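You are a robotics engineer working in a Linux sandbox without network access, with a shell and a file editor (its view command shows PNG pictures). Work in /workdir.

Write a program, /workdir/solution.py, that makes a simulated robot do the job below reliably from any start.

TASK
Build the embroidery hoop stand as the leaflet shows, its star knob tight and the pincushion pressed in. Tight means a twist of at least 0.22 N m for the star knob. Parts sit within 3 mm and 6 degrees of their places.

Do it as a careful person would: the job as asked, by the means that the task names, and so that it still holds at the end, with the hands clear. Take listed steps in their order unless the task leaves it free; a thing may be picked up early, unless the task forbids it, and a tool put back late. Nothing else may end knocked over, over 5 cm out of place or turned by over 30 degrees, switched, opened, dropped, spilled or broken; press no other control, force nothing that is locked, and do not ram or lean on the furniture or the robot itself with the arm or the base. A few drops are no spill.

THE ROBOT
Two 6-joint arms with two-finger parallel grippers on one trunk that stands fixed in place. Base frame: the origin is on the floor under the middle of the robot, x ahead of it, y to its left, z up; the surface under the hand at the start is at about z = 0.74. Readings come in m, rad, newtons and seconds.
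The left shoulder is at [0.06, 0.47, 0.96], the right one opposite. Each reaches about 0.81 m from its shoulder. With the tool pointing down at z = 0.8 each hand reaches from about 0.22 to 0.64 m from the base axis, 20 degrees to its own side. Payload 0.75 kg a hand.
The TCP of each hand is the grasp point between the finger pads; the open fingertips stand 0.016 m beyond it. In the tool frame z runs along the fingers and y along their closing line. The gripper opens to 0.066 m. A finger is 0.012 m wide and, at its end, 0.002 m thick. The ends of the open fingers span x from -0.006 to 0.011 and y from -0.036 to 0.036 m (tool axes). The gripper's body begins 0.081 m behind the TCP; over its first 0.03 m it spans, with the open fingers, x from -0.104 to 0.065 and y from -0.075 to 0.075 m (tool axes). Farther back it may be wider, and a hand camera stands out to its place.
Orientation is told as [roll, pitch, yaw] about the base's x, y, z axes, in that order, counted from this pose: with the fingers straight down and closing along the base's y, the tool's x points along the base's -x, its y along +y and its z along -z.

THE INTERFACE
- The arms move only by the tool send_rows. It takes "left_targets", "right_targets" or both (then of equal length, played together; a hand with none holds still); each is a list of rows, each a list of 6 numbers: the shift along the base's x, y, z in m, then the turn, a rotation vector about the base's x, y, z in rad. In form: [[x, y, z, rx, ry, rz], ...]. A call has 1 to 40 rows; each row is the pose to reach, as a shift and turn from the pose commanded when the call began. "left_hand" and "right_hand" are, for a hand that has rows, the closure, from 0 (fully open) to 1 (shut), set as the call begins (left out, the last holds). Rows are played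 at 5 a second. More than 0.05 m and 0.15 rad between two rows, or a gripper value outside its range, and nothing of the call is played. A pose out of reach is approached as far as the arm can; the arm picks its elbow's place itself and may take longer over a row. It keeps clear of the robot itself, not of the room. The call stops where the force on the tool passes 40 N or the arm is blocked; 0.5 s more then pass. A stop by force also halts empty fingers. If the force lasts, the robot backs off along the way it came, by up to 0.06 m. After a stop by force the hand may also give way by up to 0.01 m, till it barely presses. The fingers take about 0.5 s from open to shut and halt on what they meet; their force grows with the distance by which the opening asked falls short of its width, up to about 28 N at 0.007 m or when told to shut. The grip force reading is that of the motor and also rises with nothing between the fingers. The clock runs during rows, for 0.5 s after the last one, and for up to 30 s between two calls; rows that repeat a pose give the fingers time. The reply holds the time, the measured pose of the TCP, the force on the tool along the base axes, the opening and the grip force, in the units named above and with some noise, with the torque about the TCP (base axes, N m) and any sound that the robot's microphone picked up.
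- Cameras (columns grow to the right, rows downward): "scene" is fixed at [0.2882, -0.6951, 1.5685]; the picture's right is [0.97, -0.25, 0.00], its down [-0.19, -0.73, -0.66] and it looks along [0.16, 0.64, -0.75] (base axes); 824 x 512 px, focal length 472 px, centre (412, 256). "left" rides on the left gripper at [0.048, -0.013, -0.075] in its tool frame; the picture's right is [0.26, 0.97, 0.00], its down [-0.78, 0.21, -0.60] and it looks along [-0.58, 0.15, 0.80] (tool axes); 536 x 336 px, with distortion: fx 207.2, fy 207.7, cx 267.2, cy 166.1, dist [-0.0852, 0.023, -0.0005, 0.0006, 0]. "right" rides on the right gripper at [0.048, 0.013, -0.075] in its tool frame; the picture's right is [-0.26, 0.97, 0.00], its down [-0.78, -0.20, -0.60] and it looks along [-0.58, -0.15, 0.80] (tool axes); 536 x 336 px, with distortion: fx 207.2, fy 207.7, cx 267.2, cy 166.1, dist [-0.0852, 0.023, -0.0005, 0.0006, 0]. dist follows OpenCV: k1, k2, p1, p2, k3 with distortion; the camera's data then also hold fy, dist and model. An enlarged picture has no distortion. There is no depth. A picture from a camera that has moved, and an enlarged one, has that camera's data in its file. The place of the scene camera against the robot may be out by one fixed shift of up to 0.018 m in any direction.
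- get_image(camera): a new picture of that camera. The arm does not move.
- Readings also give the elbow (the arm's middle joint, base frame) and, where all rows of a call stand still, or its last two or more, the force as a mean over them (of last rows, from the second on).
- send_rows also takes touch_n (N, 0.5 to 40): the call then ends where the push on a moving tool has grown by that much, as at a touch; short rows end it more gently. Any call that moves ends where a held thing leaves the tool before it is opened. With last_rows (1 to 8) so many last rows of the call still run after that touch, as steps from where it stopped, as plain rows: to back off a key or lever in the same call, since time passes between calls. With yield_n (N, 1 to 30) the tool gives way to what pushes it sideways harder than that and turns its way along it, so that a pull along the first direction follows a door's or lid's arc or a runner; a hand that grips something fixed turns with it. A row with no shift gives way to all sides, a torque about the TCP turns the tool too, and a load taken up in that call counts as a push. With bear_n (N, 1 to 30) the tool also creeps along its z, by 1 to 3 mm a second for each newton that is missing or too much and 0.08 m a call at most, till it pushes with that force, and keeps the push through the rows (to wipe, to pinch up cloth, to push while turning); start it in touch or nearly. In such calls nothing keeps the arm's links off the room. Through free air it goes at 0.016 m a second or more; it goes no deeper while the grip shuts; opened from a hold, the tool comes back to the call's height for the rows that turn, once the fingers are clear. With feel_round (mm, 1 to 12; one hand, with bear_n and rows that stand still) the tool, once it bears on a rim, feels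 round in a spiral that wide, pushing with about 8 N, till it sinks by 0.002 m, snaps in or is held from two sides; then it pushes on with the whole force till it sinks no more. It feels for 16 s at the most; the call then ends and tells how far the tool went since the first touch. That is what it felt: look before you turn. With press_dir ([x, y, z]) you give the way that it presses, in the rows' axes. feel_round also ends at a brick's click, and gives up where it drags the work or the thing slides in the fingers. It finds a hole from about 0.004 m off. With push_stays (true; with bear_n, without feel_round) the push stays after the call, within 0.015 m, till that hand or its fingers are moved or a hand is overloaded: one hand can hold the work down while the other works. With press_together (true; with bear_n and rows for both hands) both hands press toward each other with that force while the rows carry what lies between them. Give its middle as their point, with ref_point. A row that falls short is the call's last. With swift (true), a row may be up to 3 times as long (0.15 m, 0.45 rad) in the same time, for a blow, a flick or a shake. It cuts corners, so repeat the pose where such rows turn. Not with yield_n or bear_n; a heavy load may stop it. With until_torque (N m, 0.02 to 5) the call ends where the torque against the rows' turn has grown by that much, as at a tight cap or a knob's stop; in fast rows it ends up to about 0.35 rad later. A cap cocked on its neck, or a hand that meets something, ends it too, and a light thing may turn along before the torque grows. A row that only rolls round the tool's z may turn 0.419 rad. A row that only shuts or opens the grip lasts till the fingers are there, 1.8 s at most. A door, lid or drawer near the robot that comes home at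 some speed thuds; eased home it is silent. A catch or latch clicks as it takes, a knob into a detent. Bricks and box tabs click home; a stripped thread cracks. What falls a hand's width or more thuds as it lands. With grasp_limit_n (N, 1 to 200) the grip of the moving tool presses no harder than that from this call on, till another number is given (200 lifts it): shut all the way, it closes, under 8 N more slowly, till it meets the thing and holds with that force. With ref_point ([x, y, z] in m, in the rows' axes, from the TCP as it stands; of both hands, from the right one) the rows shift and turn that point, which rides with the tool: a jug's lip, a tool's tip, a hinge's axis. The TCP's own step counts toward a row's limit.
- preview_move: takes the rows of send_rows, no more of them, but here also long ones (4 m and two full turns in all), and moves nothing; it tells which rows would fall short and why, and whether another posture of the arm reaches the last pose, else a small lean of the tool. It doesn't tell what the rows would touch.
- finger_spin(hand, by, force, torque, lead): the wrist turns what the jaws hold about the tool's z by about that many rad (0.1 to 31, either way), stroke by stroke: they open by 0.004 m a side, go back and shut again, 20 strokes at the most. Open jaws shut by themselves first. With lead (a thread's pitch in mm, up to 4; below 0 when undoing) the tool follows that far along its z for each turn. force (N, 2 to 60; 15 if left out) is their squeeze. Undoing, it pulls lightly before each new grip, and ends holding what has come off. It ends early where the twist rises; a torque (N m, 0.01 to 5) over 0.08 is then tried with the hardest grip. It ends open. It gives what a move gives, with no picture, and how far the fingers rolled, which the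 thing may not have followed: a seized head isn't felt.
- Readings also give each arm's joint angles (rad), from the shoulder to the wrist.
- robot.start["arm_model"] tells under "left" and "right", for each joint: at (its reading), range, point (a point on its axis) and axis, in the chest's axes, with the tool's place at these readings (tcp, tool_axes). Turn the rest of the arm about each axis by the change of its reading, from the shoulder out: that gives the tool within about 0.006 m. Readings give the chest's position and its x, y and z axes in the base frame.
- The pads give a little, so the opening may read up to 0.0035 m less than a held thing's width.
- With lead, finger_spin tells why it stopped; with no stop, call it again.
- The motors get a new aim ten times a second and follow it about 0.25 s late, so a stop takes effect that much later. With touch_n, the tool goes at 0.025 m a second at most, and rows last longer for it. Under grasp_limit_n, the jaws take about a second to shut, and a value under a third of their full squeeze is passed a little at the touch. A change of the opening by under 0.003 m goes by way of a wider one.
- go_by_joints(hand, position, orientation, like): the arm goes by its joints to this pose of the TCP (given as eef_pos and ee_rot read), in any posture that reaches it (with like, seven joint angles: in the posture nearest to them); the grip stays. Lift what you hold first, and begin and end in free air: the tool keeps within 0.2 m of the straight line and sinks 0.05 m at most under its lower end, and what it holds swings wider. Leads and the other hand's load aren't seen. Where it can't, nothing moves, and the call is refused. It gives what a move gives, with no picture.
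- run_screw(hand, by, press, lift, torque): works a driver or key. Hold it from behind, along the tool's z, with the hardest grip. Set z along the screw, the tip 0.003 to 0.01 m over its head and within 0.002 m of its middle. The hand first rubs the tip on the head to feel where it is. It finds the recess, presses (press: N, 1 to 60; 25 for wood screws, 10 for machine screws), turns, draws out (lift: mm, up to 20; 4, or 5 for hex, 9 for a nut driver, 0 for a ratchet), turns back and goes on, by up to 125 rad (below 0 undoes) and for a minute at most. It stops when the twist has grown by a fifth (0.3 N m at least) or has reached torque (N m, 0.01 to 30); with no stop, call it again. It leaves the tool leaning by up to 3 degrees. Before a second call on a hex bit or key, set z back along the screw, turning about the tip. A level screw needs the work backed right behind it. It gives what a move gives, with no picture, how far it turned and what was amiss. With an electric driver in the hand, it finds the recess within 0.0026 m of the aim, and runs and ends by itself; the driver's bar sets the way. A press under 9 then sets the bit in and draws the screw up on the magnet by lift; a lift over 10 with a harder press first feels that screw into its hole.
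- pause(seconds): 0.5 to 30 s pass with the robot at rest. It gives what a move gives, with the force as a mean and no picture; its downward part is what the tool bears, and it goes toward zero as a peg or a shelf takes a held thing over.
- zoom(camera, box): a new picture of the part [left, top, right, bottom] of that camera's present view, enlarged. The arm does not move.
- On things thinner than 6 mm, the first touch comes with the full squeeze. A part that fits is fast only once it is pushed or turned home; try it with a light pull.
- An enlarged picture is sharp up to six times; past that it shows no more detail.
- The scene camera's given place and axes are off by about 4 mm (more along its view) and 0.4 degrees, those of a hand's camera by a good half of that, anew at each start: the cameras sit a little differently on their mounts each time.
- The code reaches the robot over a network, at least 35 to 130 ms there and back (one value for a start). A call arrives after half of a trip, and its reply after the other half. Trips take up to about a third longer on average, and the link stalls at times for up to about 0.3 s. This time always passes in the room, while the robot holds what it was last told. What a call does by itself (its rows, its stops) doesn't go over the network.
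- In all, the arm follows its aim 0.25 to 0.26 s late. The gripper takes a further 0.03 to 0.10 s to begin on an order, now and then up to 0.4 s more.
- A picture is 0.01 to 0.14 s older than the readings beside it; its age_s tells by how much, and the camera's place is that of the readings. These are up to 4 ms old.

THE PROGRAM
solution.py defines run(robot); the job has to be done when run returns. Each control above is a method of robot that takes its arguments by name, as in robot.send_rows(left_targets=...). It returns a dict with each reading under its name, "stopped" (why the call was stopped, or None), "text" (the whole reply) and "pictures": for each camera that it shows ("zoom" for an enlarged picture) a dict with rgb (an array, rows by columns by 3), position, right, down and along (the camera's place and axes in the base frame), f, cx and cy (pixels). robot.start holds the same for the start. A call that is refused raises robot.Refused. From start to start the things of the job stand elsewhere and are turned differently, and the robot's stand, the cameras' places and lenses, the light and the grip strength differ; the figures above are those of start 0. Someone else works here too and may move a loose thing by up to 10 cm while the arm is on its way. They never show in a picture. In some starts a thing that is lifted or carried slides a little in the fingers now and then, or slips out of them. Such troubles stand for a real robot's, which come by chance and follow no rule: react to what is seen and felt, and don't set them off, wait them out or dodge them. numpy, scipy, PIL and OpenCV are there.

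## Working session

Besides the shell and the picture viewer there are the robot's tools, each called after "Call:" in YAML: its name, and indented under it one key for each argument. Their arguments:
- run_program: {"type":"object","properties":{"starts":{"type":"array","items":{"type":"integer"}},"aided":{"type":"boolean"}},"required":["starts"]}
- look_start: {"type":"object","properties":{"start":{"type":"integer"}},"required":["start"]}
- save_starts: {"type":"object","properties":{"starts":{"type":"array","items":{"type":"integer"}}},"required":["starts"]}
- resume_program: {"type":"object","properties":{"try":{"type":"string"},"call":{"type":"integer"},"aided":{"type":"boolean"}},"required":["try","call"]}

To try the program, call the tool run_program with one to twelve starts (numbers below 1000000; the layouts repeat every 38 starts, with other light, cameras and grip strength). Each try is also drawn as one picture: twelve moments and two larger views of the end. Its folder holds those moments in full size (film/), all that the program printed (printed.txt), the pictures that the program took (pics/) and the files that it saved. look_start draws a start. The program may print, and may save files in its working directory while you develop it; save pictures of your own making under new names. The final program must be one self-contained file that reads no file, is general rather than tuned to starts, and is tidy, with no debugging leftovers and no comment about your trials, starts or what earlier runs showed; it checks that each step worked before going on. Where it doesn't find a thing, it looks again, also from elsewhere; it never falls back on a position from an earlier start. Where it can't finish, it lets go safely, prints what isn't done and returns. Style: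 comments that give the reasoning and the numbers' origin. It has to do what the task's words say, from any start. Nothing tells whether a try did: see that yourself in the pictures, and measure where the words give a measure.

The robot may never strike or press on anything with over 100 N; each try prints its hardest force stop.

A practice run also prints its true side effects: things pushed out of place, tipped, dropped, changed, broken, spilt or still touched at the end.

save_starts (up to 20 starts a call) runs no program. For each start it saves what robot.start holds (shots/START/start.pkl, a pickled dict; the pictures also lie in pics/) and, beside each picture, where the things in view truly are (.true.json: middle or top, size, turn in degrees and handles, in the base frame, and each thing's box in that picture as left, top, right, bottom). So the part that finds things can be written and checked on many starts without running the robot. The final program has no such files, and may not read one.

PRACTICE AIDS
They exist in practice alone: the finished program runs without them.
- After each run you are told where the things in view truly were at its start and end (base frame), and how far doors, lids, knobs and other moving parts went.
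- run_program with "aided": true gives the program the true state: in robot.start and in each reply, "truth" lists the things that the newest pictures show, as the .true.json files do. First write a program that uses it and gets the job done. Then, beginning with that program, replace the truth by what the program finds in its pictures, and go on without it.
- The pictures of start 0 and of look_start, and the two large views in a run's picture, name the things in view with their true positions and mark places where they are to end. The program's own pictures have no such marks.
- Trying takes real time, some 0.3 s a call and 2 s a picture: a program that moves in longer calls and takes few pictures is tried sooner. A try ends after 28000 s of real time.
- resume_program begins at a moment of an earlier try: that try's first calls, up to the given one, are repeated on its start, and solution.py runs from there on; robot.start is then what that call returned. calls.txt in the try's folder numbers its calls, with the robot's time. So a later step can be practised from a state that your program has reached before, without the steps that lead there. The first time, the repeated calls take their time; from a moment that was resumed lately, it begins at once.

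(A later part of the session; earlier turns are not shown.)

Call:
run_program:
  starts: [0]

```text
start 0: the program ran to its end; ended at 42 s after 49 calls; force stops 0; side effects: none; picture: runs/004_start0/film.png
truly, at the start (base frame, m): hoop stand base middle [0.523, 0.029, 0.785], turned -89.0 degrees; round column middle [0.305, -0.334, 0.758], turned 100.0 degrees; dark cross arm middle [0.398, 0.104, 0.747], turned -90.0 degrees; pale cross arm middle [0.368, 0.402, 0.757], turned 95.0 degrees; thick washer middle [0.39, -0.07, 0.743], turned 20.0 degrees; rose cotton spool middle [0.375, -0.274, 0.776], turned -24.0 degrees; lugged inner hoop middle [0.59, 0.378, 0.764], turned 26.0 degrees; dark outer hoop middle [0.571, -0.314, 0.761], turned 117.0 degrees; hoop leg middle [0.419, -0.137, 0.791], turned -90.0 degrees; hoop leg middle [0.419, -0.197, 0.791], turned -90.0 degrees; hoop leg middle [0.419, -0.257, 0.791], turned -90.0 degrees; hoop leg middle [0.419, -0.317, 0.791], turned -90.0 degrees; star knob middle [0.317, -0.069, 0.751], turned -95.0 degrees; pincushion middle [0.398, -0.449, 0.761], turned -44.0 degrees; hoop parts board middle [0.528, 0.314, 0.748], turned -92.0 degrees; leg parts board middle [0.479, -0.227, 0.755], turned -90.0 degrees
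truly, at the end (base frame, m): hoop stand base middle [0.523, 0.029, 0.785], turned -89.0 degrees; round column middle [0.305, -0.334, 0.758], turned 100.0 degrees; dark cross arm middle [0.398, 0.104, 0.747], turned -90.0 degrees; pale cross arm middle [0.368, 0.402, 0.757], turned 95.0 degrees; thick washer middle [0.39, -0.07, 0.743], turned 20.0 degrees; rose cotton spool middle [0.375, -0.274, 0.776], turned -24.0 degrees; lugged inner hoop middle [0.59, 0.378, 0.764], turned 26.0 degrees; dark outer hoop middle [0.571, -0.314, 0.761], turned 117.0 degrees; hoop leg middle [0.419, -0.137, 0.791], turned -90.0 degrees; hoop leg middle [0.419, -0.197, 0.791], turned -90.0 degrees; hoop leg middle [0.419, -0.257, 0.791], turned -90.0 degrees; hoop leg middle [0.419, -0.317, 0.791], turned -90.0 degrees; star knob middle [0.317, -0.069, 0.751], turned -95.0 degrees; pincushion middle [0.398, -0.449, 0.761], turned -44.0 degrees; leg parts board middle [0.479, -0.227, 0.755], turned -90.0 degrees; hoop parts board middle [0.528, 0.314, 0.748], turned -92.0 degrees
-4.1 -2.8 -6.3] rot [-0.028, 0.024, 0.007] F [5.8, 7.1, -2.3] T [-0.09, 0.04, -0.02] None
0.70s t=35.20 d [ 0.  0. -1.] pos [ 377.6 -114.9  908.2] err [-3.8 -2.5 -5.2] rot [-0.026, 0.023, 0.007] F [5.0, 6.3, -1.4] T [-0.09, 0.07, -0.04] None
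0.57s t=36.10 d [ 0.  0. -1.] pos [ 377.7 -114.7  908.3] err [-3.7 -2.3 -4.1] rot [-0.024, 0.022, 0.007] F [4.7, 6.5, -0.8] T [-0.08, 0.06, -0.07] None
1.19s t=36.90 d [ 0.  0. -1.] pos [ 378.2 -114.3  908.2] err [-3.2 -1.9 -3.2] rot [-0.023, 0.019, 0.007] F [6.9, 8.5, 0.4] T [-0.07, 0.07, -0.08] None
0.66s t=37.70 d [ 0.  0. -1.] pos [ 378.9 -113.9  908. ] err [-2.5 -1.5 -2.4] rot [-0.019, 0.018, 0.007] F [5.9, 7.3, 0.7] T [-0.09, 0.07, -0.07] None
0.60s t=38.50 d [ 0.  0. -1.] pos [ 378.6 -114.1  907.3] err [-2.8 -1.7 -2.1] rot [-0.021, 0.018, 0.007] F [5.9, 7.4, 0.8] T [-0.07, 0.09, -0.07] None
0.60s t=39.50 d [ 0.  0. -1.] pos [ 378.8 -114.   906.9] err [-2.6 -1.6 -1.5] rot [-0.019, 0.016, 0.007] F [5.8, 6.7, 0.5] T [-0.09, 0.09, -0.02] None
time_s: 41.1
left_eef_pos: [0.3599, 0.2122, 1.0193]
left_ee_rot: [0.016, 0.016, -0.002]
left_wrist_force: [0.4, -0.9, -1.1]
left_mean force: [-0.05, 0.33, -0.18]
left_torque: [-0.01, -0.02, -0.03]
left_gripper_width: 0.0662
left_gripper_force: 0.2
left_joint angles: [0.71, 0.141, 0.0, 1.527, -0.002, 1.494, 0.707]
left_elbow: [0.1365, 0.4083, 1.2488]
right_eef_pos: [0.3786, -0.1144, 0.9066]
right_ee_rot: [-0.019, 0.018, 0.007]
right_wrist_force: [5.7, 6.3, 1.9]
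right_mean force: [5.31, 6.33, 0.66]
right_torque: [-0.06, 0.07, -0.05]
right_gripper_width: 0.066
right_gripper_force: 0.0
right_joint angles: [0.841, 0.499, 0.0, 1.37, 0.0, 1.297, 0.833]
right_elbow: [0.1945, -0.3239, 1.193]
chest position: [-0.0001, 0.0002, 0.9601]
chest axes: [[1.0, 0.0, 0.0], [0.0, 1.0, 0.0], [0.0, 0.0, 1.0]]
{'stopped': None, 'text': 'right hand would fall short: row 2, 3 (row 2: the arm is stretched; short by 0.157 m and 0.0 rad; no clear posture reaches the last pose from here)', 'right hand would fall short': 'row 2, 3 (row 2: the arm is stretched; short by 0.157 m and 0.0 rad; no clear posture reaches the last pose from here)', 'pictures': {}}
0.6538863182067871 taken ['stopped', 'text', 'taken', 'pictures']
0.5656166076660156 2.55 times; it has an f, cx and cy of its own ['stopped', 'text', '2.55 times; it has an f, cx and cy of its own', 'pictures']
0.7564480304718018 4.12 times; it has an f, cx and cy of its own ['stopped', 'text', '4.12 times; it has an f, cx and cy of its own', 'pictures']
```

```bash
cd /workdir; d=$(ls -d runs/* | tail -1); cut -c1-1500 $d/printed.txt | head -75; ls $d/pics | wc -l
```

```text
1.80s t=2.60 d [ 100.  -50. -170.] pos [ 378.1 -113.1  915.4] err [-3.3 -0.7  7. ] rot [-0.005, 0.004, 0.005] F [-0.2, -0.1, 3.4] T [-0.06, 0.12, -0.13] None
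time_s: 2.6
left_eef_pos: [0.3599, 0.2125, 1.019]
left_ee_rot: [0.016, 0.016, -0.002]
left_wrist_force: [-1.7, 1.2, -1.2]
left_torque: [-0.06, -0.1, -0.02]
left_gripper_width: 0.0662
left_gripper_force: 0.1
left_joint angles: [0.71, 0.141, 0.0, 1.529, 0.0, 1.494, 0.707]
left_elbow: [0.1365, 0.4083, 1.2488]
right_eef_pos: [0.3781, -0.1131, 0.9154]
right_ee_rot: [-0.005, 0.004, 0.005]
right_wrist_force: [-0.2, -0.1, 3.4]
right_torque: [-0.06, 0.12, -0.13]
right_gripper_width: 0.066
right_gripper_force: 0.2
right_joint angles: [0.843, 0.48, 0.0, 1.372, 0.0, 1.297, 0.838]
right_elbow: [0.1881, -0.3275, 1.2015]
right joints allow a turn about the tool's z of: [2.094, -3.84]
chest position: [-0.0001, 0.0002, 0.9601]
chest axes: [[1.0, 0.0, 0.0], [0.0, 1.0, 0.0], [0.0, 0.0, 1.0]]
{'stopped': None, 'time_s': 2.6, 'left_eef_pos': [0.3599, 0.2125, 1.019], 'left_ee_rot': [0.016, 0.016, -0.002], 'left_wrist_force': [-1.7, 1.2, -1.2], 'left_torque': [-0.06, -0.1, -0.02], 'left_gripper_width': 0.0662, 'left_gripper_force': 0.1, 'left_joint angles': [0.71, 0.141, 0.0, 1.529, 0.0, 1.494, 0.707], 'left_elbow': [0.1365, 0.4083, 1.2488], 'right_eef_pos': [0.3781, -0.1131, 0.9154], 'right_ee_rot': [-0.005, 0.004, 0.005], 'right_wrist_force': [-0.2, -0.1, 3.4], 'right_torque': [-0.06, 0.12, -0.13], 'right_gripper_width': 0.066, 'right_gripper_force': 0.2, 'right_joint angles': [0.843, 0.48, 0.0, 1.372, 0.0, 1.297, 0.838], 'right_elbow': [0.1881, -0.3275, 1.2015], "right joints allow a turn about the tool's z of": [2.094, -3.84], 'chest position': [-0.0001, 0.0002, 0.9601], 'chest axes': [[1.0, 0.0, 0.0], [0.0, 1.0, 0.0], [0.0, 0.0, 1.0]]} []
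0.72s t=3.80 d [0. 0. 0.] pos [ 378.4 -112.8  915. ] err [-3.  -0.4  6.6] rot [-0.005, 0.004, 0.005] F [-0.2, 1.4, 3.6] T [-0.06, 0.12, -0.17] None
0.65s t=4.70 d [1. 0. 0.] pos [ 378.5 -113.1  914.5] err [-3.9 -0.7  6.1] rot [-0.006, 0.005, 0.007] F [0.4, 1.7, 3.7] T [-0.05, 0.14, -0.14] None
0.78s t=5.60 d [1. 0. 0.] pos [ 378.9 -113.8  912.6] err [-4.5 -1.4  4.2] rot [-0.009, 0.007, 0.007] F [-2.4, -2.3, 2.5] T [-0.01, 0.04, -0.11] None
1.08s t=6.40 d [1. 0. 0.] pos [ 379.1 -114.2  911.6] err [-5.3 -1.8  3.2] rot [-0.011, 0.009, 0.007] F [-5.0, -5.6, -0.2] T [0.11, -0.02, -0.13] None
0.61s t=7.40 d [1. 0. 0.] pos [ 380.  -114.7  910.3] err [-5.4 -2.3  1.9] rot [-0.016, 0.014, 0.007] F [-8.2, -7.4, -1.1] T [0.09, -0.04, -0.13] None
0.55s t=8.20 d [1. 0. 0.] pos [ 381.2 -115.   909.5] err [-5.2 -2.6  1.1] rot [-0.018, 0.014, 0.005] F [-8.5, -9.1, -1.3] T [0.05, -0.05, -0.11] None
0.51s t=9.00 d [1. 0. 0.] pos [ 382.  -114.8  909.8] err [-5.4 -2.4  1.4] rot [-0.016, 0.014, 0.005] F [-8.1, -8.5, -0.9] T [0.07, -0.09, -0.11] None
0.55s t=9.90 d [1. 0. 0.] pos [ 383.7 -115.9  909.8] err [-4.7 -3.5  1.4] rot [-0.016, 0.014, 0.005] F [-8.4, -8.4, -0.5] T [0.07, -0.07, -0.11] None
0.58s t=10.70 d [-1.  0.  0.] pos [ 383.8 -115.9  909.9] err [-3.6 -3.5  1.5] rot [-0.016, 0.014, 0.005] F [-6.4, -6.1, 0.7] T [-0.07, 0.03, -0.03] None
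1.07s t=11.50 d [-1.  0.  0.] pos [ 384.  -115.7  909.8] err [-2.4 -3.3  1.4] rot [-0.016, 0.014, 0.005] F [-1.4, -3.3, 1.0] T [-0.1, 0.08, -0.02] None
0.60s t=12.40 d [-1.  0.  0.] pos [ 384.  -115.6  909.8] err [-1.4 -3.2  1.4] rot [-0.016, 0.014, 0.005] F [-1.6, -2.0, 0.5] T [-0.11, 0.11, 0.0] None
0.55s t=13.20 d [-1.  0.  0.] pos [ 384.2 -115.3  909.7] err [-0.2 -2.9  1.3] rot [-0.014, 0.012, 0.005] F [2.9, 2.6, 1.6] T [-0.1, 0.06, 0.04] None
0.52s t=14.00 d [-1.  0.  0.] pos [ 383.4 -116.2  908.3] err [ 0.  -3.8 -0.1] rot [-0.016, 0.014, 0.005] F [6.0, 5.2, 1.2] T [-0.13, 0.06, 0.06] None
0.63s t=14.90 d [-1.  0.  0.] pos [ 382.5 -115.8  907.5] err [ 0.1 -3.4 -0.9] rot [-0.018, 0.016, 0.007] F [6.1, 5.2, 1.3] T [-0.07, 0.09, 0.13] None
0.79s t=15.70 d [-1.  0.  0.] pos [ 381.7 -115.6  907.3] err [ 0.3 -3.2 -1.1] rot [-0.019, 0.016, 0.007] F [6.1, 4.4, 1.4] T [-0.13, 0.05, 0.11] None
1.06s t=16.60 d [0. 1. 0.] pos [ 381.6 -115.7  907. ] err [ 0.2 -4.3 -1.4] rot [-0.017, 0.016, 0.007] F [5.9, 5.2, 2.3] T [-0.11, 0.09, 0.08] None
0.53s t=17.40 d [0. 1. 0.] pos [ 380.1 -114.8  907. ] err [-1.3 -4.4 -1.4] rot [-0.019, 0.017, 0.007] F [-0.7, -1.3, -0.5] T [0.07, -0.08, 0.09] None
0.50s t=18.20 d [0. 1. 0.] pos [ 379.8 -114.9  907. ] err [-1.6 -5.5 -1.4] rot [-0.021, 0.017, 0.007] F [-3.4, -4.6, -1.9] T [0.11, -0.06, 0.1] None
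0.52s t=19.10 d [0. 1. 0.] pos [ 379.5 -114.6  907.2] err [-1.9 -6.2 -1.2] rot [-0.021, 0.019, 0.007] F [-5.6, -6.7, -1.3] T [0.05, -0.03, 0.13] None
0.62s t=19.90 d [0. 1. 0.] pos [ 379.3 -113.6  908.2] err [-2.1 -6.2 -0.2] rot [-0.019, 0.017, 0.007] F [-5.9, -8.1, -0.9] T [0.07, -0.06, 0.14] None
0.69s t=20.80 d [0. 1. 0.] pos [ 380.1 -112.8  909.5] err [-1.3 -6.4  1.1] rot [-0.016, 0.014, 0.007] F [-7.2, -9.6, -0.6] T [0.09, -0.09, 0.1] None
1.09s t=21.60 d [0. 1. 0.] pos [ 379.9 -112.4  909.7] err [-1.5 -7.   1.3] rot [-0.016, 0.014, 0.007] F [-7.3, -9.4, -0.3] T [0.08, -0.09, 0.12] None
0.66s t=22.50 d [ 0. -1.  0.] pos [ 380.1 -112.1  909.7] err [-1.3 -5.7  1.3] rot [-0.016, 0.014, 0.007] F [-3.5, -5.6, -0.4] T [0.01, 0.03, 0.11] None
0.63s t=23.30 d [ 0. -1.  0.] pos [ 380.1 -112.1  909.7] err [-1.3 -4.7  1.3] rot [-0.016, 0.014, 0.007] F [-2.7, -3.0, 0.7] T [-0.09, 0.03, 0.04] None
0.63s t=24.20 d [ 0. -1.  0.] pos [ 380.2 -111.8  909.6] err [-1.2 -3.4  1.2] rot [-0.016, 0.014, 0.007] F [3.8, 2.0, 1.5] T [-0.09, 0.1, 0.08] None
0.61s t=25.00 d [ 0. -1.  0.] pos [ 380.  -111.7  909.1] err [-1.4 -2.3  0.7] rot [-0.016, 0.014, 0.007] F [4.3, 4.5, 2.1] T [-0.09, 0.1, 0.02] None
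0.59s t=25.90 d [ 0. -1.  0.] pos [ 379.6 -112.4  908.5] err [-1.8 -2.   0.1] rot [-0.018, 0.014, 0.007] F [6.3, 5.1, 2.0] T [-0.11, 0.07, -0.01] None
1.14s t=26.70 d [ 0. -1.  0.] pos [ 379.5 -112.5  907.9] err [-1.9 -1.1 -0.5] rot [-0.018, 0.016, 0.007] F [4.2, 5.6, 0.9] T [-0.07, 0.09, -0.08] None
0.58s t=27.60 d [ 0. -1.  0.] pos [ 379.4 -112.6  907.7] err [-2.  -0.2 -0.7] rot [-0.018, 0.016, 0.007] F [5.6, 6.2, 1.1] T [-0.1, 0.07, -0.04] None
0.65s t=28.40 d [0. 0. 1.] pos [ 379.3 -112.8  907.5] err [-2.1 -0.4 -1.9] rot [-0.018, 0.016, 0.007] F [4.4, 5.8, 1.2] T [0.03, -0.05, -0.08] None
0.54s t=29.20 d [0. 0. 1.] pos [ 379.1 -113.   907.5] err [-2.3 -0.6 -2.9] rot [-0.019, 0.016, 0.007] F [5.3, 6.4, 0.4] T [0.08, -0.06, -0.12] None
0.56s t=30.10 d [0. 0. 1.] pos [ 378.7 -113.4  907.5] err [-2.7 -1.  -3.9] rot [-0.021, 0.017, 0.007] F [5.6, 6.7, -0.4] T [0.11, -0.06, -0.04] None
0.60s t=30.90 d [0. 0. 1.] pos [ 378.4 -113.8  907.5] err [-3.  -1.4 -4.9] rot [-0.023, 0.019, 0.007] F [5.0, 6.2, -1.6] T [0.08, -0.12, -0.07] None
1.19s t=31.80 d [0. 0. 1.] pos [ 378.1 -114.2  907.7] err [-3.3 -1.8 -5.7] rot [-0.025, 0.021, 0.007] F [4.0, 3.6, -2.3] T [0.06, -0.1, -0.07] None
0.57s t=32.60 d [0. 0. 1.] pos [ 377.8 -114.6  907.9] err [-3.6 -2.2 -6.5] rot [-0.026, 0.023, 0.007] F [3.6, 5.0, -2.4] T [0.1, -0.1, -0.07] None
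0.57s t=33.50 d [0. 0. 1.] pos [ 377.2 -115.2  908. ] err [-4.2 -2.8 -7.4] rot [-0.03, 0.026, 0.007] F [1.4, 2.9, -3.1] T [0.13, -0.08, -0.04] None
0.58s t=34.30 d [ 0.  0. -1.] pos [ 377.3 -115.2  908.1] err [-4.1 -2.8 -6.3] rot [-0.028, 0.024, 0.007] F [5.8, 7.1, -2.3] T [-0.09, 0.04, -0.02] None
0.70s t=35.20 d [ 0.  0. -1.] pos [ 377.6 -114.9  908.2] err [-3.8 -2.5 -5.2] rot [-0.026, 0.023, 0.007] F [5.0, 6.3, -1.4] T [-0.09, 0.07, -0.04] None
0.57s t=36.10 d [ 0.  0. -1.] pos [ 377.7 -114.7  908.3] err [-3.7 -2.3 -4.1] rot [-0.024, 0.022, 0.007] F [4.7, 6.5, -0.8] T [-0.08, 0.06, -0.07] None
1.19s t=36.90 d [ 0.  0. -1.] pos [ 378.2 -114.3  908.2] err [-3.2 -1.9 -3.2] rot [-0.023, 0.019, 0.007] F [6.9, 8.5, 0.4] T [-0.07, 0.07, -0.08] None
0.66s t=37.70 d [ 0.  0. -1.] pos [ 378.9 -113.9  908. ] err [-2.5 -1.5 -2.4] rot [-0.019, 0.018, 0.007] F [5.9, 7.3, 0.7] T [-0.09, 0.07, -0.07] None
0.60s t=38.50 d [ 0.  0. -1.] pos [ 378.6 -114.1  907.3] err [-2.8 -1.7 -2.1] rot [-0.021, 0.018, 0.007] F [5.9, 7.4, 0.8] T [-0.07, 0.09, -0.07] None
0.60s t=39.50 d [ 0.  0. -1.] pos [ 378.8 -114.   906.9] err [-2.6 -1.6 -1.5] rot [-0.019, 0.016, 0.007] F [5.8, 6.7, 0.5] T [-0.09, 0.09, -0.02] None
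time_s: 41.1
left_eef_pos: [0.3599, 0.2122, 1.0193]
left_ee_rot: [0.016, 0.016, -0.002]
left_wrist_force: [0.4, -0.9, -1.1]
left_mean force: [-0.05, 0.33, -0.18]
left_torque: [-0.01, -0.02, -0.03]
left_gripper_width: 0.0662
left_gripper_force: 0.2
left_joint angles: [0.71, 0.141, 0.0, 1.527, -0.002, 1.494, 0.707]
left_elbow: [0.1365, 0.4083, 1.2488]
12
```

```bash
mkdir -p /workdir/dev; cd /workdir; cat > dev/lib0.py <<'EOF'
import numpy as np, time, pickle, cv2
from scipy.spatial.transform import Rotation as Rot
np.set_printoptions(precision=4, suppress=True, linewidth=200)
LOG=open('log.txt','a') if __name__!='lib0' else None
def log(*a): print(*a,file=LOG,flush=True)
def rv(v): return Rot.from_rotvec(v).as_matrix()
def lg(R): return Rot.from_matrix(R).as_rotvec()
def Rz(a): return rv([0,0,a])
def Ry(a): return rv([0,a,0])
def Rx(a): return rv([a,0,0])
def pose(R=None,p=(0,0,0)):
    T=np.eye(4); T[:3,3]=p
    if R is not None: T[:3,:3]=R
    return T
DOWN=np.diag([-1.,1,-1])
L1,L2,L3,OFF=0.30585,0.3,0.1997,0.196
SG={'left':-1,'right':1}
def sh(side): return np.array([0.06,-0.47*SG[side],0.96])
def fk(side,q):
    s=SG[side]; A=Rz(s*q[0])
    R=A@Ry(q[1]+q[2])@Rz(s*q[3])@Ry(q[4])@Rz(s*q[5])
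    p=sh(side)+A@(Ry(q[1]+OFF)[:,2]*L1+Ry(q[1]+q[2])[:,2]*L2)+R[:,2]*L3
    return pose(R,p)
def ik(side,T):
    s=SG[side]; w=T[:3,3]-T[:3,2]*L3-sh(side)
    az=np.arctan2(w[1],w[0]); d=np.linalg.norm(w)
    c=(d*d-L1*L1-L2*L2)/(2*L1*L2)
    if abs(c)>1: return None
    e=np.arccos(c); a=np.arctan2(np.hypot(w[0],w[1]),w[2])-np.arctan2(L2*np.sin(e),L1+L2*c)
    M=(Rz(az)@Ry(a+e)).T@T[:3,:3]
    return np.array([s*az,a-OFF,e+OFF,s*np.arctan2(M[1,2],M[0,2]),np.arccos(np.clip(M[2,2],-1,1)),s*np.arctan2(M[2,1],-M[2,0])])
def read(r,side): return pose(Rot.from_euler('xyz',r[side+'_ee_rot']).as_matrix()@DOWN,r[side+'_eef_pos'])
def joints(r,side): return np.array(r[side+'_joint angles'])[[0,1,3,4,5,6]]
def tool(p,az,tilt,spin=0):
    return pose(Rz(az)@Ry(-tilt)@DOWN@Rz(spin),p)
class Arm:
    def __init__(s,robot,side):
        s.robot,s.side=robot,side; s.r=robot.start; s.cmd=read(s.r,side)
    def rows(s,Ts,hand=None,**k):
        for i in range(0,len(Ts),40):
            c=Ts[i:i+40]
            rows=[list(T[:3,3]-s.cmd[:3,3])+list(lg(T[:3,:3]@s.cmd[:3,:3].T)) for T in c]
            kw={s.side+'_targets':rows}
            if hand is not None: kw[s.side+'_hand']=hand
            s.r=s.robot.send_rows(**kw,**k); s.cmd=c[-1].copy()
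            if s.r['stopped']: log('STOP',s.r['stopped']); s.cmd=read(s.r,s.side); break
        return s.r
    def line(s,T,step=0.04,ast=0.14,hold=0,**k):
        d=T[:3,3]-s.cmd[:3,3]; w=lg(T[:3,:3]@s.cmd[:3,:3].T)
        n=int(max(np.linalg.norm(d)/step,np.linalg.norm(w)/ast))+1
        return s.rows([pose(rv(w*i/n)@s.cmd[:3,:3],s.cmd[:3,3]+d*i/n) for i in range(1,n+1)]+[T]*hold,**k)
    def via(s,T,z=0.93,**k):
        A=s.cmd.copy(); B=T.copy()
        if A[2,3]<z: A[2,3]=z; s.line(A)
        if B[2,3]<z: B[2,3]=z; s.line(B)
        return s.line(T,hold=1,**k)
    def az(s,p): d=np.array(p)-sh(s.side); return np.arctan2(d[1],d[0])
    @property
    def T(s): return read(s.r,s.side)
    def state(s): r=s.r; d=s.side; return 't %.1f p %s err %s F %s T %s w %.4f g %.1f'%(r['time_s'],np.round(s.T[:3,3]*1e3,1),np.round((s.T-s.cmd)[:3,3]*1e3,1),r[d+'_wrist_force'],r[d+'_torque'],r[d+'_gripper_width'],r[d+'_gripper_force'])
def proj(pic,P):
    d=np.array(P)-pic['position']; x=d@pic['right']/(d@pic['along']); y=d@pic['down']/(d@pic['along'])
    if 'dist' in pic:
        k=pic['dist']; r2=x*x+y*y; m=1+k[0]*r2+k[1]*r2*r2; x,y=x*m,y*m
    return np.array([pic['cx']+pic['f']*x,pic['cy']+pic['f']*y]),d@pic['along']
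def zoom_at(robot,cam,P,rad):
    full=robot.get_image(camera=cam)['pictures'][cam]
    (u,v),z=proj(full,P); h=max(full['f']*rad/z,full['rgb'].shape[0]/12); w=h*1.6
    H,W=full['rgb'].shape[:2]
    return full,robot.zoom(camera=cam,box=[int(max(0,u-w)),int(max(0,v-h)),int(min(W,u+w)),int(min(H,v+h))])['pictures']['zoom']
EOF
cat > dev/e1.py <<'EOF'
def run(robot):
    tr={t['name']:t for t in robot.start['truth']}
    R,L=Arm(robot,'right'),Arm(robot,'left')
    out=[]
    def look(a,name,P,rad,tilt,daz=0,dist=0.17):
        P=np.array(P); T=tool(P,a.az(P)+daz,tilt); s=SG[a.side]
        ray=np.array([-0.45,-0.1*s,0.88]); 
        T[:3,3]=P-T[:3,:3]@(np.array([0.048,0.013*s,-0.075])+ray*dist)
        if ik(a.side,T) is None: log('noik',name); return
        a.via(T,z=0.9)
        f,z=zoom_at(robot,a.side,P,rad); out.append(dict(name=name,side=a.side,full=f,zoom=z,r={k:v for k,v in a.r.items() if k!='pictures'},cmd=a.cmd))
        log(name,a.state())
    L.via(tool([0.3,0.4,1.0],0,0))
    for n,rad in [('round column',.04),('star knob',.035),('thick washer',.025),('rose cotton spool',.04),('pincushion',.04)]:
        for t in (-0.1,0.45): look(R,n,tr[n]['centre'],rad,t,dist=0.2)
    leg=np.array(tr['hoop leg']['centre'])
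    look(R,'hoop leg',leg+[0,0,.04],.025,0.5); look(R,'hoop leg',leg,.06,0.5,dist=0.2)
    for t in (0.1,0.6): look(R,'dark outer hoop',tr['dark outer hoop']['centre'],.1,t,dist=0.28)
    b=np.array(tr['hoop stand base']['centre'])
    for t in (0.1,0.6): look(R,'hoop stand base',b,.12,t,dist=0.26)
    look(R,'hoop stand base',b+[-.04,0,.025],.035,0.7,dist=0.18)
    R.via(tool([0.3,-0.4,1.0],0,0))
    for t in (0.1,0.6): look(L,'hoop stand base',b,.12,t,dist=0.26)
    look(L,'hoop stand base',b+[-.04,0,.025],.035,0.2,dist=0.18)
    for n,rad in [('dark cross arm',.07),('pale cross arm',.07),('lugged inner hoop',.09)]:
        for t in (-0.1,0.5): look(L,n,tr[n]['centre'],rad,t,dist=0.2)
    pickle.dump((tr,out),open('d.pkl','wb'))
EOF
cat dev/lib0.py dev/e1.py > solution.py; cd dev; python3 -c "
from lib0 import *
for s in range(4):
  st=pickle.load(open(f'../shots/{s}/start.pkl','rb'))
  for side in SG:
    m=st['arm_model'][side]; q=np.array(m['at'])[[0,1,3,4,5,6]]
    T=fk(side,q); print((T[:3,3]-[0,0,.96]-m['tcp'])*1e3,(T[:3,3]-read(st,side)[:3,3])*1e3,lg(T[:3,:3]@read(st,side)[:3,:3].T), ik(side,T)-q, q-joints(st,side))
"
```

```text
[-0.038  -0.0429  0.044 ] [ 0.062   0.0571 -0.056 ] [ 0.0002 -0.0004 -0.0006] [ 0. -0.  0. -0.  0.  0.] [ 0.0005  0.0004 -0.001  -0.0007  0.0004 -0.0001]
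[-0.0708  0.0107  0.0394] [-0.0708 -0.0893  0.2394] [-0.0009  0.0006  0.0009] [ 0. -0.  0.  0. -0.  0.] [ 0.      0.001   0.0001  0.0005 -0.0005  0.0002]
[-0.0415 -0.0356  0.0606] [ 0.0585  0.0644 -0.0394] [-0.0009  0.0018 -0.0008] [ 0. -0.  0. -0.  0.  0.] [-0.0011 -0.0001 -0.0003 -0.0006 -0.0006 -0.0002]
[-0.0164  0.0304 -0.0029] [-0.0164  0.0304 -0.0029] [ 0.0006  0.0016 -0.    ] [ 0.  0.  0. -0. -0. -0.] [ 0.0007 -0.0006 -0.0011  0.0005 -0.0004 -0.0004]
[-0.1233 -0.0799  0.0489] [-0.0233 -0.1799 -0.0511] [-0.0003  0.0004 -0.0019] [ 0.  0. -0.  0.  0.  0.] [ 0.0004  0.0007 -0.0002  0.0009 -0.0009  0.0004]
[-0.021  -0.0018  0.0043] [-0.121  -0.0018  0.1043] [-0.0001  0.0002  0.0006] [ 0. -0.  0.  0.  0.  0.] [-0.0006 -0.0007 -0.0005 -0.0007 -0.0006 -0.0003]
[-0.1195 -0.0586  0.0614] [-0.0195 -0.1586  0.1614] [ 0.0001  0.0009 -0.0018] [ 0.  0.  0.  0. -0.  0.] [ 0.0002 -0.      0.0008 -0.0009  0.001   0.0002]
[-0.0333  0.0324  0.0797] [-0.2333 -0.0676  0.0797] [0.0006 0.0009 0.0011] [ 0.  0. -0.  0.  0.  0.] [ 0.0003 -0.0001  0.0001 -0.0004 -0.0002 -0.001 ]
```

Call:
run_program:
  starts: [18]
  aided: true

```text
start 18: the program ran to its end; ended at 94 s after 125 calls; force stops 0; side effects: none; picture: runs/005_start18/film.png
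truly, at the start (base frame, m): hoop stand base middle [0.484, -0.008, 0.785], turned 3.0 degrees; round column middle [0.316, -0.084, 0.758], turned -60.0 degrees; dark cross arm middle [0.402, 0.231, 0.763], turned -90.0 degrees; pale cross arm middle [0.339, 0.23, 0.763], turned -90.0 degrees; thick washer middle [0.35, -0.205, 0.759], turned -171.0 degrees; rose cotton spool middle [0.343, -0.307, 0.776], turned -36.0 degrees; lugged inner hoop middle [0.562, 0.217, 0.764], turned 91.0 degrees; dark outer hoop middle [0.539, -0.269, 0.763], turned -140.0 degrees; hoop leg middle [0.42, -0.175, 0.791], turned -90.0 degrees; hoop leg middle [0.42, -0.235, 0.791], turned -90.0 degrees; hoop leg middle [0.42, -0.295, 0.791], turned -90.0 degrees; hoop leg middle [0.42, -0.355, 0.791], turned -90.0 degrees; star knob middle [0.318, 0.001, 0.751], turned 41.0 degrees; pincushion middle [0.535, -0.265, 0.768], turned -90.0 degrees; hoop parts board middle [0.467, 0.231, 0.748], turned -90.0 degrees; leg parts board middle [0.48, -0.265, 0.755], turned -90.0 degrees
truly, at the end (base frame, m): hoop stand base middle [0.548, -0.032, 0.785], turned 2.0 degrees; round column middle [0.316, -0.084, 0.758], turned -60.0 degrees; dark cross arm middle [0.402, 0.231, 0.763], turned -90.0 degrees; thick washer middle [0.35, -0.205, 0.759], turned -171.0 degrees; rose cotton spool middle [0.343, -0.307, 0.776], turned -36.0 degrees; lugged inner hoop middle [0.562, 0.217, 0.764], turned 91.0 degrees; dark outer hoop middle [0.539, -0.269, 0.763], turned -140.0 degrees; hoop leg middle [0.42, -0.175, 0.791], turned -90.0 degrees; hoop leg middle [0.42, -0.235, 0.791], turned -90.0 degrees; hoop leg middle [0.42, -0.295, 0.791], turned -90.0 degrees; hoop leg middle [0.42,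 -0.355, 0.791], turned -90.0 degrees; pincushion middle [0.535, -0.265, 0.768], turned -90.0 degrees; hoop parts board middle [0.467, 0.231, 0.748], turned -90.0 degrees; leg parts board middle [0.48, -0.265, 0.755], turned -90.0 degrees; hoop stand leaflet middle [0.792, -0.072, 0.873], turned -87.0 degrees
```

```bash
cd /workdir; d=$(ls -d runs/* | tail -1); cut -c1-150 $d/log.txt | head -8; cat > dev/mont.py <<'EOF'
import numpy as np
from PIL import Image
def mont(ims,fn,cols=3,scale=1):
    w=max(i.shape[1] for i in ims); h=max(i.shape[0] for i in ims)
    W=Image.new('RGB',(w*min(cols,len(ims)),h*((len(ims)+cols-1)//cols)))
    for i,m in enumerate(ims): W.paste(Image.fromarray(np.ascontiguousarray(m)),((i%cols)*w,(i//cols)*h))
    if scale!=1: W=W.resize((int(W.width*scale),int(W.height*scale)),Image.LANCZOS)
    W.save('/workdir/pics/'+fn)
EOF
cd dev; python3 -c "
from mont import *; import pickle
tr,o=pickle.load(open('../$d/d.pkl','rb'))
print(len(o)); mont([x['zoom']['rgb'][::-1,::-1] for x in o]+[o[0]['full']['rgb'],o[-1]['full']['rgb']],'a.png',4,0.9)"
```

```text
round column t 5.3 p [ 294.3 -108.2  868. ] err [ 1.7 -1.6  5.3] F [1.5, 1.3, 2.6] T [-0.13, 0.0, -0.09] w 0.0662 g 0.1
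round column t 8.9 p [ 265.4 -147.6  837.6] err [0.4 0.7 6.9] F [1.4, 1.5, 5.2] T [-0.15, 0.08, -0.03] w 0.0662 g 0.1
star knob t 12.6 p [298.2 -22.7 859.7] err [1.6 0.7 4. ] F [1.2, 1.6, 3.6] T [-0.16, -0.05, -0.06] w 0.0662 g 0.0
star knob t 16.3 p [273.6 -70.2 830.3] err [ 1.  -2.9  6.6] F [-0.1, 0.8, 2.7] T [-0.15, 0.1, -0.02] w 0.0662 g 0.1
thick washer t 20.0 p [ 321.7 -222.5  871. ] err [-0.2 -1.3  7.3] F [0.9, 1.8, 3.6] T [-0.1, 0.11, 0.01] w 0.0662 g 0.0
thick washer t 23.5 p [ 286.6 -256.4  839.6] err [ 1.7 -1.4  7.9] F [1.5, 1.5, 4.5] T [-0.07, 0.12, -0.02] w 0.0662 g 0.1
rose cotton spool t 27.3 p [ 311.3 -315.3  889.7] err [-0.7  1.5  9. ] F [0.2, 1.3, 4.5] T [-0.09, 0.05, -0.05] w 0.0662 g 0.0
rose cotton spool t 31.0 p [ 269.4 -341.6  856.6] err [0.7 0.1 7.9] F [0.6, 0.9, 4.2] T [-0.11, 0.08, 0.03] w 0.0662 g 0.1
26
```

View /workdir/pics/a.png

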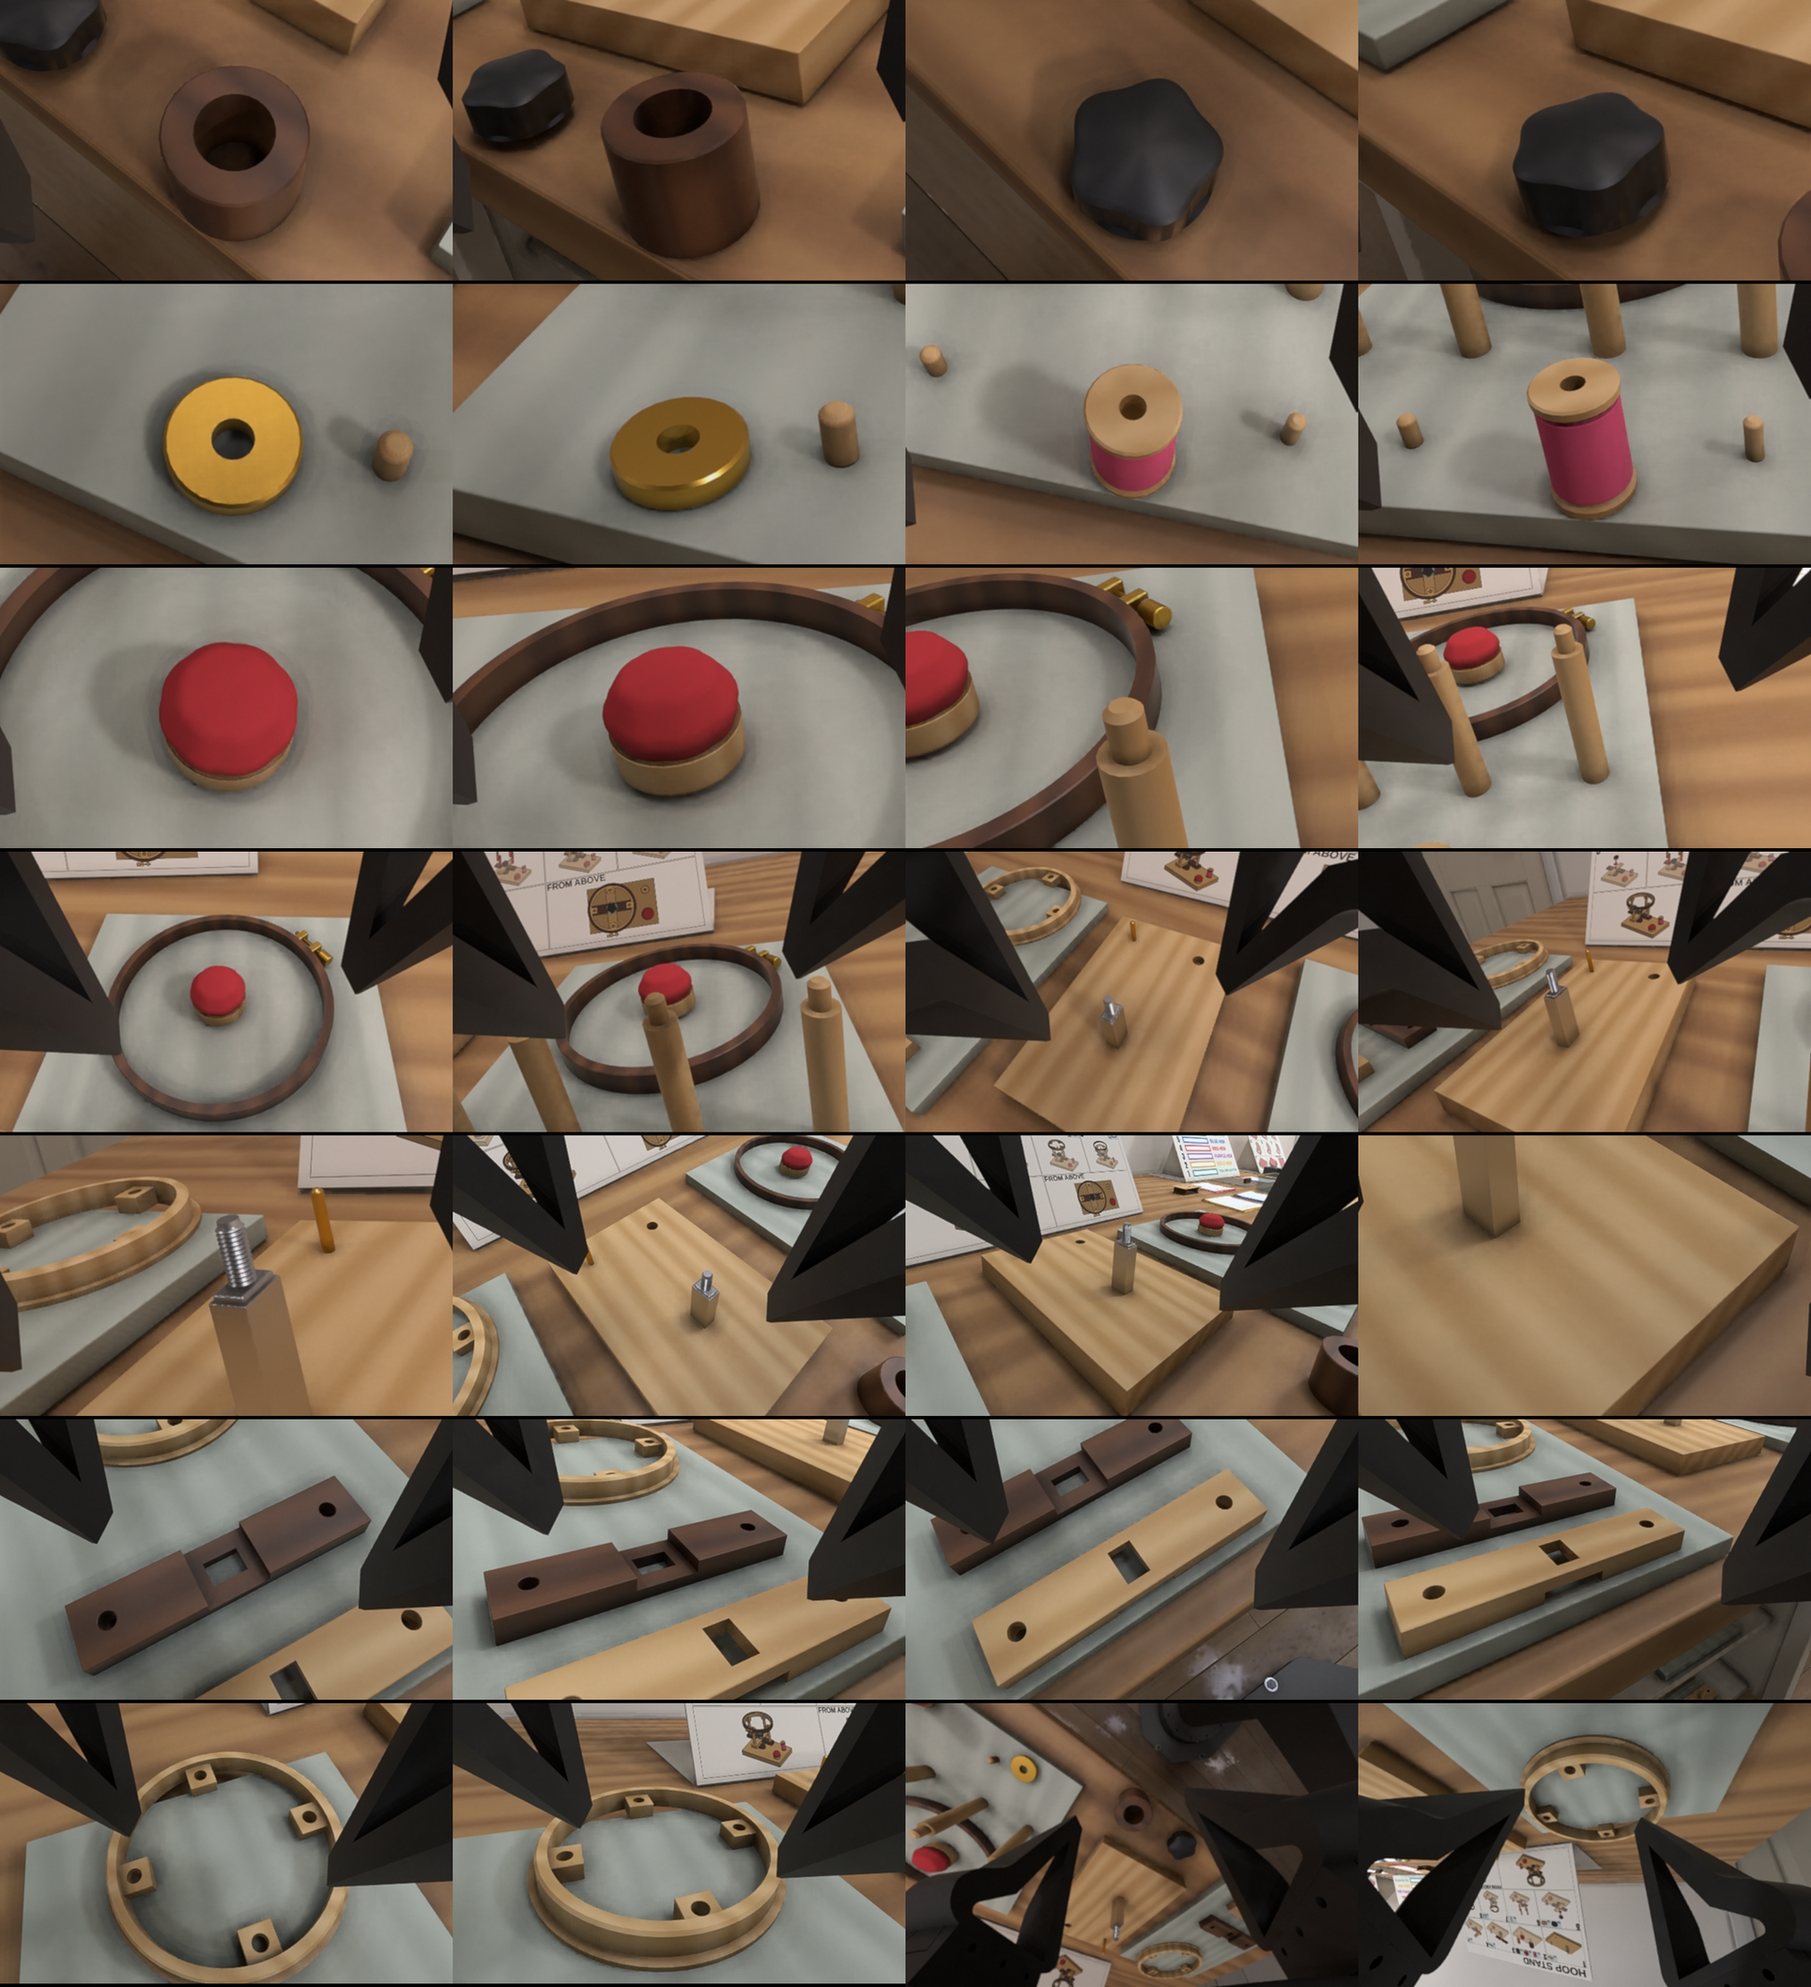

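```bash
cd /workdir
cat > dev/e2.py <<'EOF'
def run(robot):
    tr={t['name']:t for t in robot.start['truth']}
    R,L=Arm(robot,'right'),Arm(robot,'left')
    out=[]
    R.via(tool([0.2,-0.75,1.0],-0.6,0)); L.via(tool([0.2,0.25,1.1],-0.6,0))
    for t in robot.get_image(camera='scene')['truth']:
        rad=max(t['size'])*0.5
        f,z=zoom_at(robot,'scene',t['centre'],rad); out.append(dict(name=t['name'],truth=t,zoom=z))
        if t['name']=='hoop stand base':
            for d in ([-.04,0,.0],[.085,0,-.02]):
                f,z=zoom_at(robot,'scene',np.array(t['centre'])+Rz(np.radians(t['yaw']))@d,.02); out.append(dict(name=t['name'],truth=t,zoom=z))
    # gripper seen by the other hand
    L.via(tool([0.33,0.1,1.05],-1.2,1.0))
    for spin in (0,0.6,1.2,1.8,2.4,-0.6,-1.2):
      for g in (0,1):
        R.via(tool([0.37,-0.1,1.0],1.0,0,spin),hand=g)
        f,z=zoom_at(robot,'left',[0.37,-0.1,1.05],.085); f2,z2=zoom_at(robot,'scene',[0.37,-0.1,1.08],.12)
        out.append(dict(name='grip',zoom=z,scene=z2,own=robot.zoom(camera='right',box=[0,0,536,336])['pictures']['zoom'],T=R.T,w=R.r['right_gripper_width']))
    pickle.dump(out,open('d.pkl','wb'))
EOF
cat dev/lib0.py dev/e2.py > solution.py
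```

```text
(no output)
```

Call:
run_program:
  starts: [18,13]
  aided: true

```text
start 18: the program ran to its end; ended at 45 s after 122 calls; force stops 0; side effects: none; picture: runs/006_start18/film.png
truly, at the start (base frame, m): hoop stand base middle [0.484, -0.008, 0.785], turned 3.0 degrees; round column middle [0.316, -0.084, 0.758], turned -60.0 degrees; dark cross arm middle [0.402, 0.231, 0.763], turned -90.0 degrees; pale cross arm middle [0.339, 0.23, 0.763], turned -90.0 degrees; thick washer middle [0.35, -0.205, 0.759], turned -171.0 degrees; rose cotton spool middle [0.343, -0.307, 0.776], turned -36.0 degrees; lugged inner hoop middle [0.562, 0.217, 0.764], turned 91.0 degrees; dark outer hoop middle [0.539, -0.269, 0.763], turned -140.0 degrees; hoop leg middle [0.42, -0.175, 0.791], turned -90.0 degrees; hoop leg middle [0.42, -0.235, 0.791], turned -90.0 degrees; hoop leg middle [0.42, -0.295, 0.791], turned -90.0 degrees; hoop leg middle [0.42, -0.355, 0.791], turned -90.0 degrees; star knob middle [0.318, 0.001, 0.751], turned 41.0 degrees; pincushion middle [0.535, -0.265, 0.768], turned -90.0 degrees; hoop parts board middle [0.467, 0.231, 0.748], turned -90.0 degrees; leg parts board middle [0.48, -0.265, 0.755], turned -90.0 degrees
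truly, at the end (base frame, m): hoop stand base middle [0.484, -0.008, 0.785], turned 3.0 degrees; round column middle [0.316, -0.084, 0.758], turned -60.0 degrees; dark cross arm middle [0.402, 0.231, 0.763], turned -90.0 degrees; pale cross arm middle [0.339, 0.23, 0.763], turned -90.0 degrees; thick washer middle [0.35, -0.205, 0.759], turned -171.0 degrees; rose cotton spool middle [0.343, -0.307, 0.776], turned -36.0 degrees; lugged inner hoop middle [0.562, 0.217, 0.764], turned 91.0 degrees; dark outer hoop middle [0.539, -0.269, 0.763], turned -140.0 degrees; hoop leg middle [0.42, -0.175, 0.791], turned -90.0 degrees; hoop leg middle [0.42, -0.235, 0.791], turned -90.0 degrees; hoop leg middle [0.42, -0.295, 0.791], turned -90.0 degrees; hoop leg middle [0.42, -0.355, 0.791], turned -90.0 degrees; star knob middle [0.318, 0.001, 0.751], turned 41.0 degrees; pincushion middle [0.535, -0.265, 0.768], turned -90.0 degrees; leg parts board middle [0.48, -0.265, 0.755], turned -90.0 degrees; hoop parts board middle [0.467, 0.231, 0.748], turned -90.0 degrees

start 13: the program ran to its end; ended at 43 s after 120 calls; force stops 0; side effects: none; picture: runs/006_start13/film.png
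truly, at the start (base frame, m): hoop stand base middle [0.521, 0.037, 0.785], turned -22.0 degrees; round column middle [0.379, -0.434, 0.758], turned 92.0 degrees; dark cross arm middle [0.432, 0.298, 0.763], turned -89.0 degrees; pale cross arm middle [0.369, 0.296, 0.763], turned -89.0 degrees; thick washer middle [0.357, -0.375, 0.751], turned 64.0 degrees; rose cotton spool middle [0.325, -0.325, 0.76], turned -137.0 degrees; lugged inner hoop middle [0.585, 0.31, 0.764], turned -93.0 degrees; dark outer hoop middle [0.554, -0.249, 0.763], turned -140.0 degrees; hoop leg middle [0.435, -0.155, 0.791], turned -90.0 degrees; hoop leg middle [0.435, -0.215, 0.791], turned -90.0 degrees; hoop leg middle [0.435, -0.275, 0.791], turned -90.0 degrees; hoop leg middle [0.435, -0.335, 0.791], turned -90.0 degrees; star knob middle [0.319, -0.092, 0.751], turned -109.0 degrees; pincushion middle [0.55, -0.245, 0.768], turned -90.0 degrees; hoop parts board middle [0.497, 0.299, 0.748], turned -89.0 degrees; leg parts board middle [0.495, -0.245, 0.755], turned -90.0 degrees
truly, at the end (base frame, m): hoop stand base middle [0.521, 0.037, 0.785], turned -22.0 degrees; round column middle [0.379, -0.434, 0.758], turned 92.0 degrees; dark cross arm middle [0.432, 0.298, 0.763], turned -89.0 degrees; pale cross arm middle [0.369, 0.296, 0.763], turned -89.0 degrees; thick washer middle [0.357, -0.375, 0.751], turned 64.0 degrees; rose cotton spool middle [0.325, -0.325, 0.76], turned -137.0 degrees; lugged inner hoop middle [0.585, 0.31, 0.764], turned -93.0 degrees; dark outer hoop middle [0.554, -0.249, 0.763], turned -140.0 degrees; hoop leg middle [0.435, -0.155, 0.791], turned -90.0 degrees; hoop leg middle [0.435, -0.215, 0.791], turned -90.0 degrees; hoop leg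 middle [0.435, -0.275, 0.791], turned -90.0 degrees; hoop leg middle [0.435, -0.335, 0.791], turned -90.0 degrees; star knob middle [0.319, -0.092, 0.751], turned -109.0 degrees; pincushion middle [0.55, -0.245, 0.768], turned -90.0 degrees; leg parts board middle [0.495, -0.245, 0.755], turned -90.0 degrees; hoop parts board middle [0.497, 0.299, 0.748], turned -89.0 degrees
```

```bash
cd /workdir; ls -d --full-time runs/*/solution.py runs/*/d.pkl | tail -4; cat runs/00[67]*/log.txt; cd dev; python3 -c "
from mont import *; import pickle,glob
o=pickle.load(open(glob.glob('../runs/00[67]_start18/d.pkl')[0],'rb'))
g=[x for x in o if x['name']=='grip']
print([x['w'] for x in g],{k:v for k,v in g[0]['own'].items() if k!='rgb'})
mont([x['zoom']['rgb'][::-1,::-1] for x in g[:10]]+[g[0]['own']['rgb'],g[1]['own']['rgb']],'a.png',3,1)"
```

```text
-rw-r--r-- 1 agent agent 52943806 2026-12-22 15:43:34.357361164 +0000 runs/006_start13/d.pkl
-rw-r--r-- 1 agent agent     4716 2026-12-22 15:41:46.083677124 +0000 runs/006_start13/solution.py
-rw-r--r-- 1 agent agent 54209975 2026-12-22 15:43:38.701361323 +0000 runs/006_start18/d.pkl
-rw-r--r-- 1 agent agent     4716 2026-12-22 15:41:45.051142536 +0000 runs/006_start18/solution.py
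[0.0662, 0.0, 0.0653, 0.0, 0.0658, 0.0002, 0.0658, 0.0, 0.0661, 0.0, 0.066, 0.0, 0.066, 0.0] {'position': array([ 0.3344, -0.1366,  1.0742]), 'right': array([-0.6668,  0.745 ,  0.0184]), 'down': array([0.6116, 0.5329, 0.5847]), 'along': array([ 0.4258,  0.4011, -0.8111]), 'f': 190.9, 'cx': 267.8, 'cy': 163.7, 'age_s': 0.047}
```

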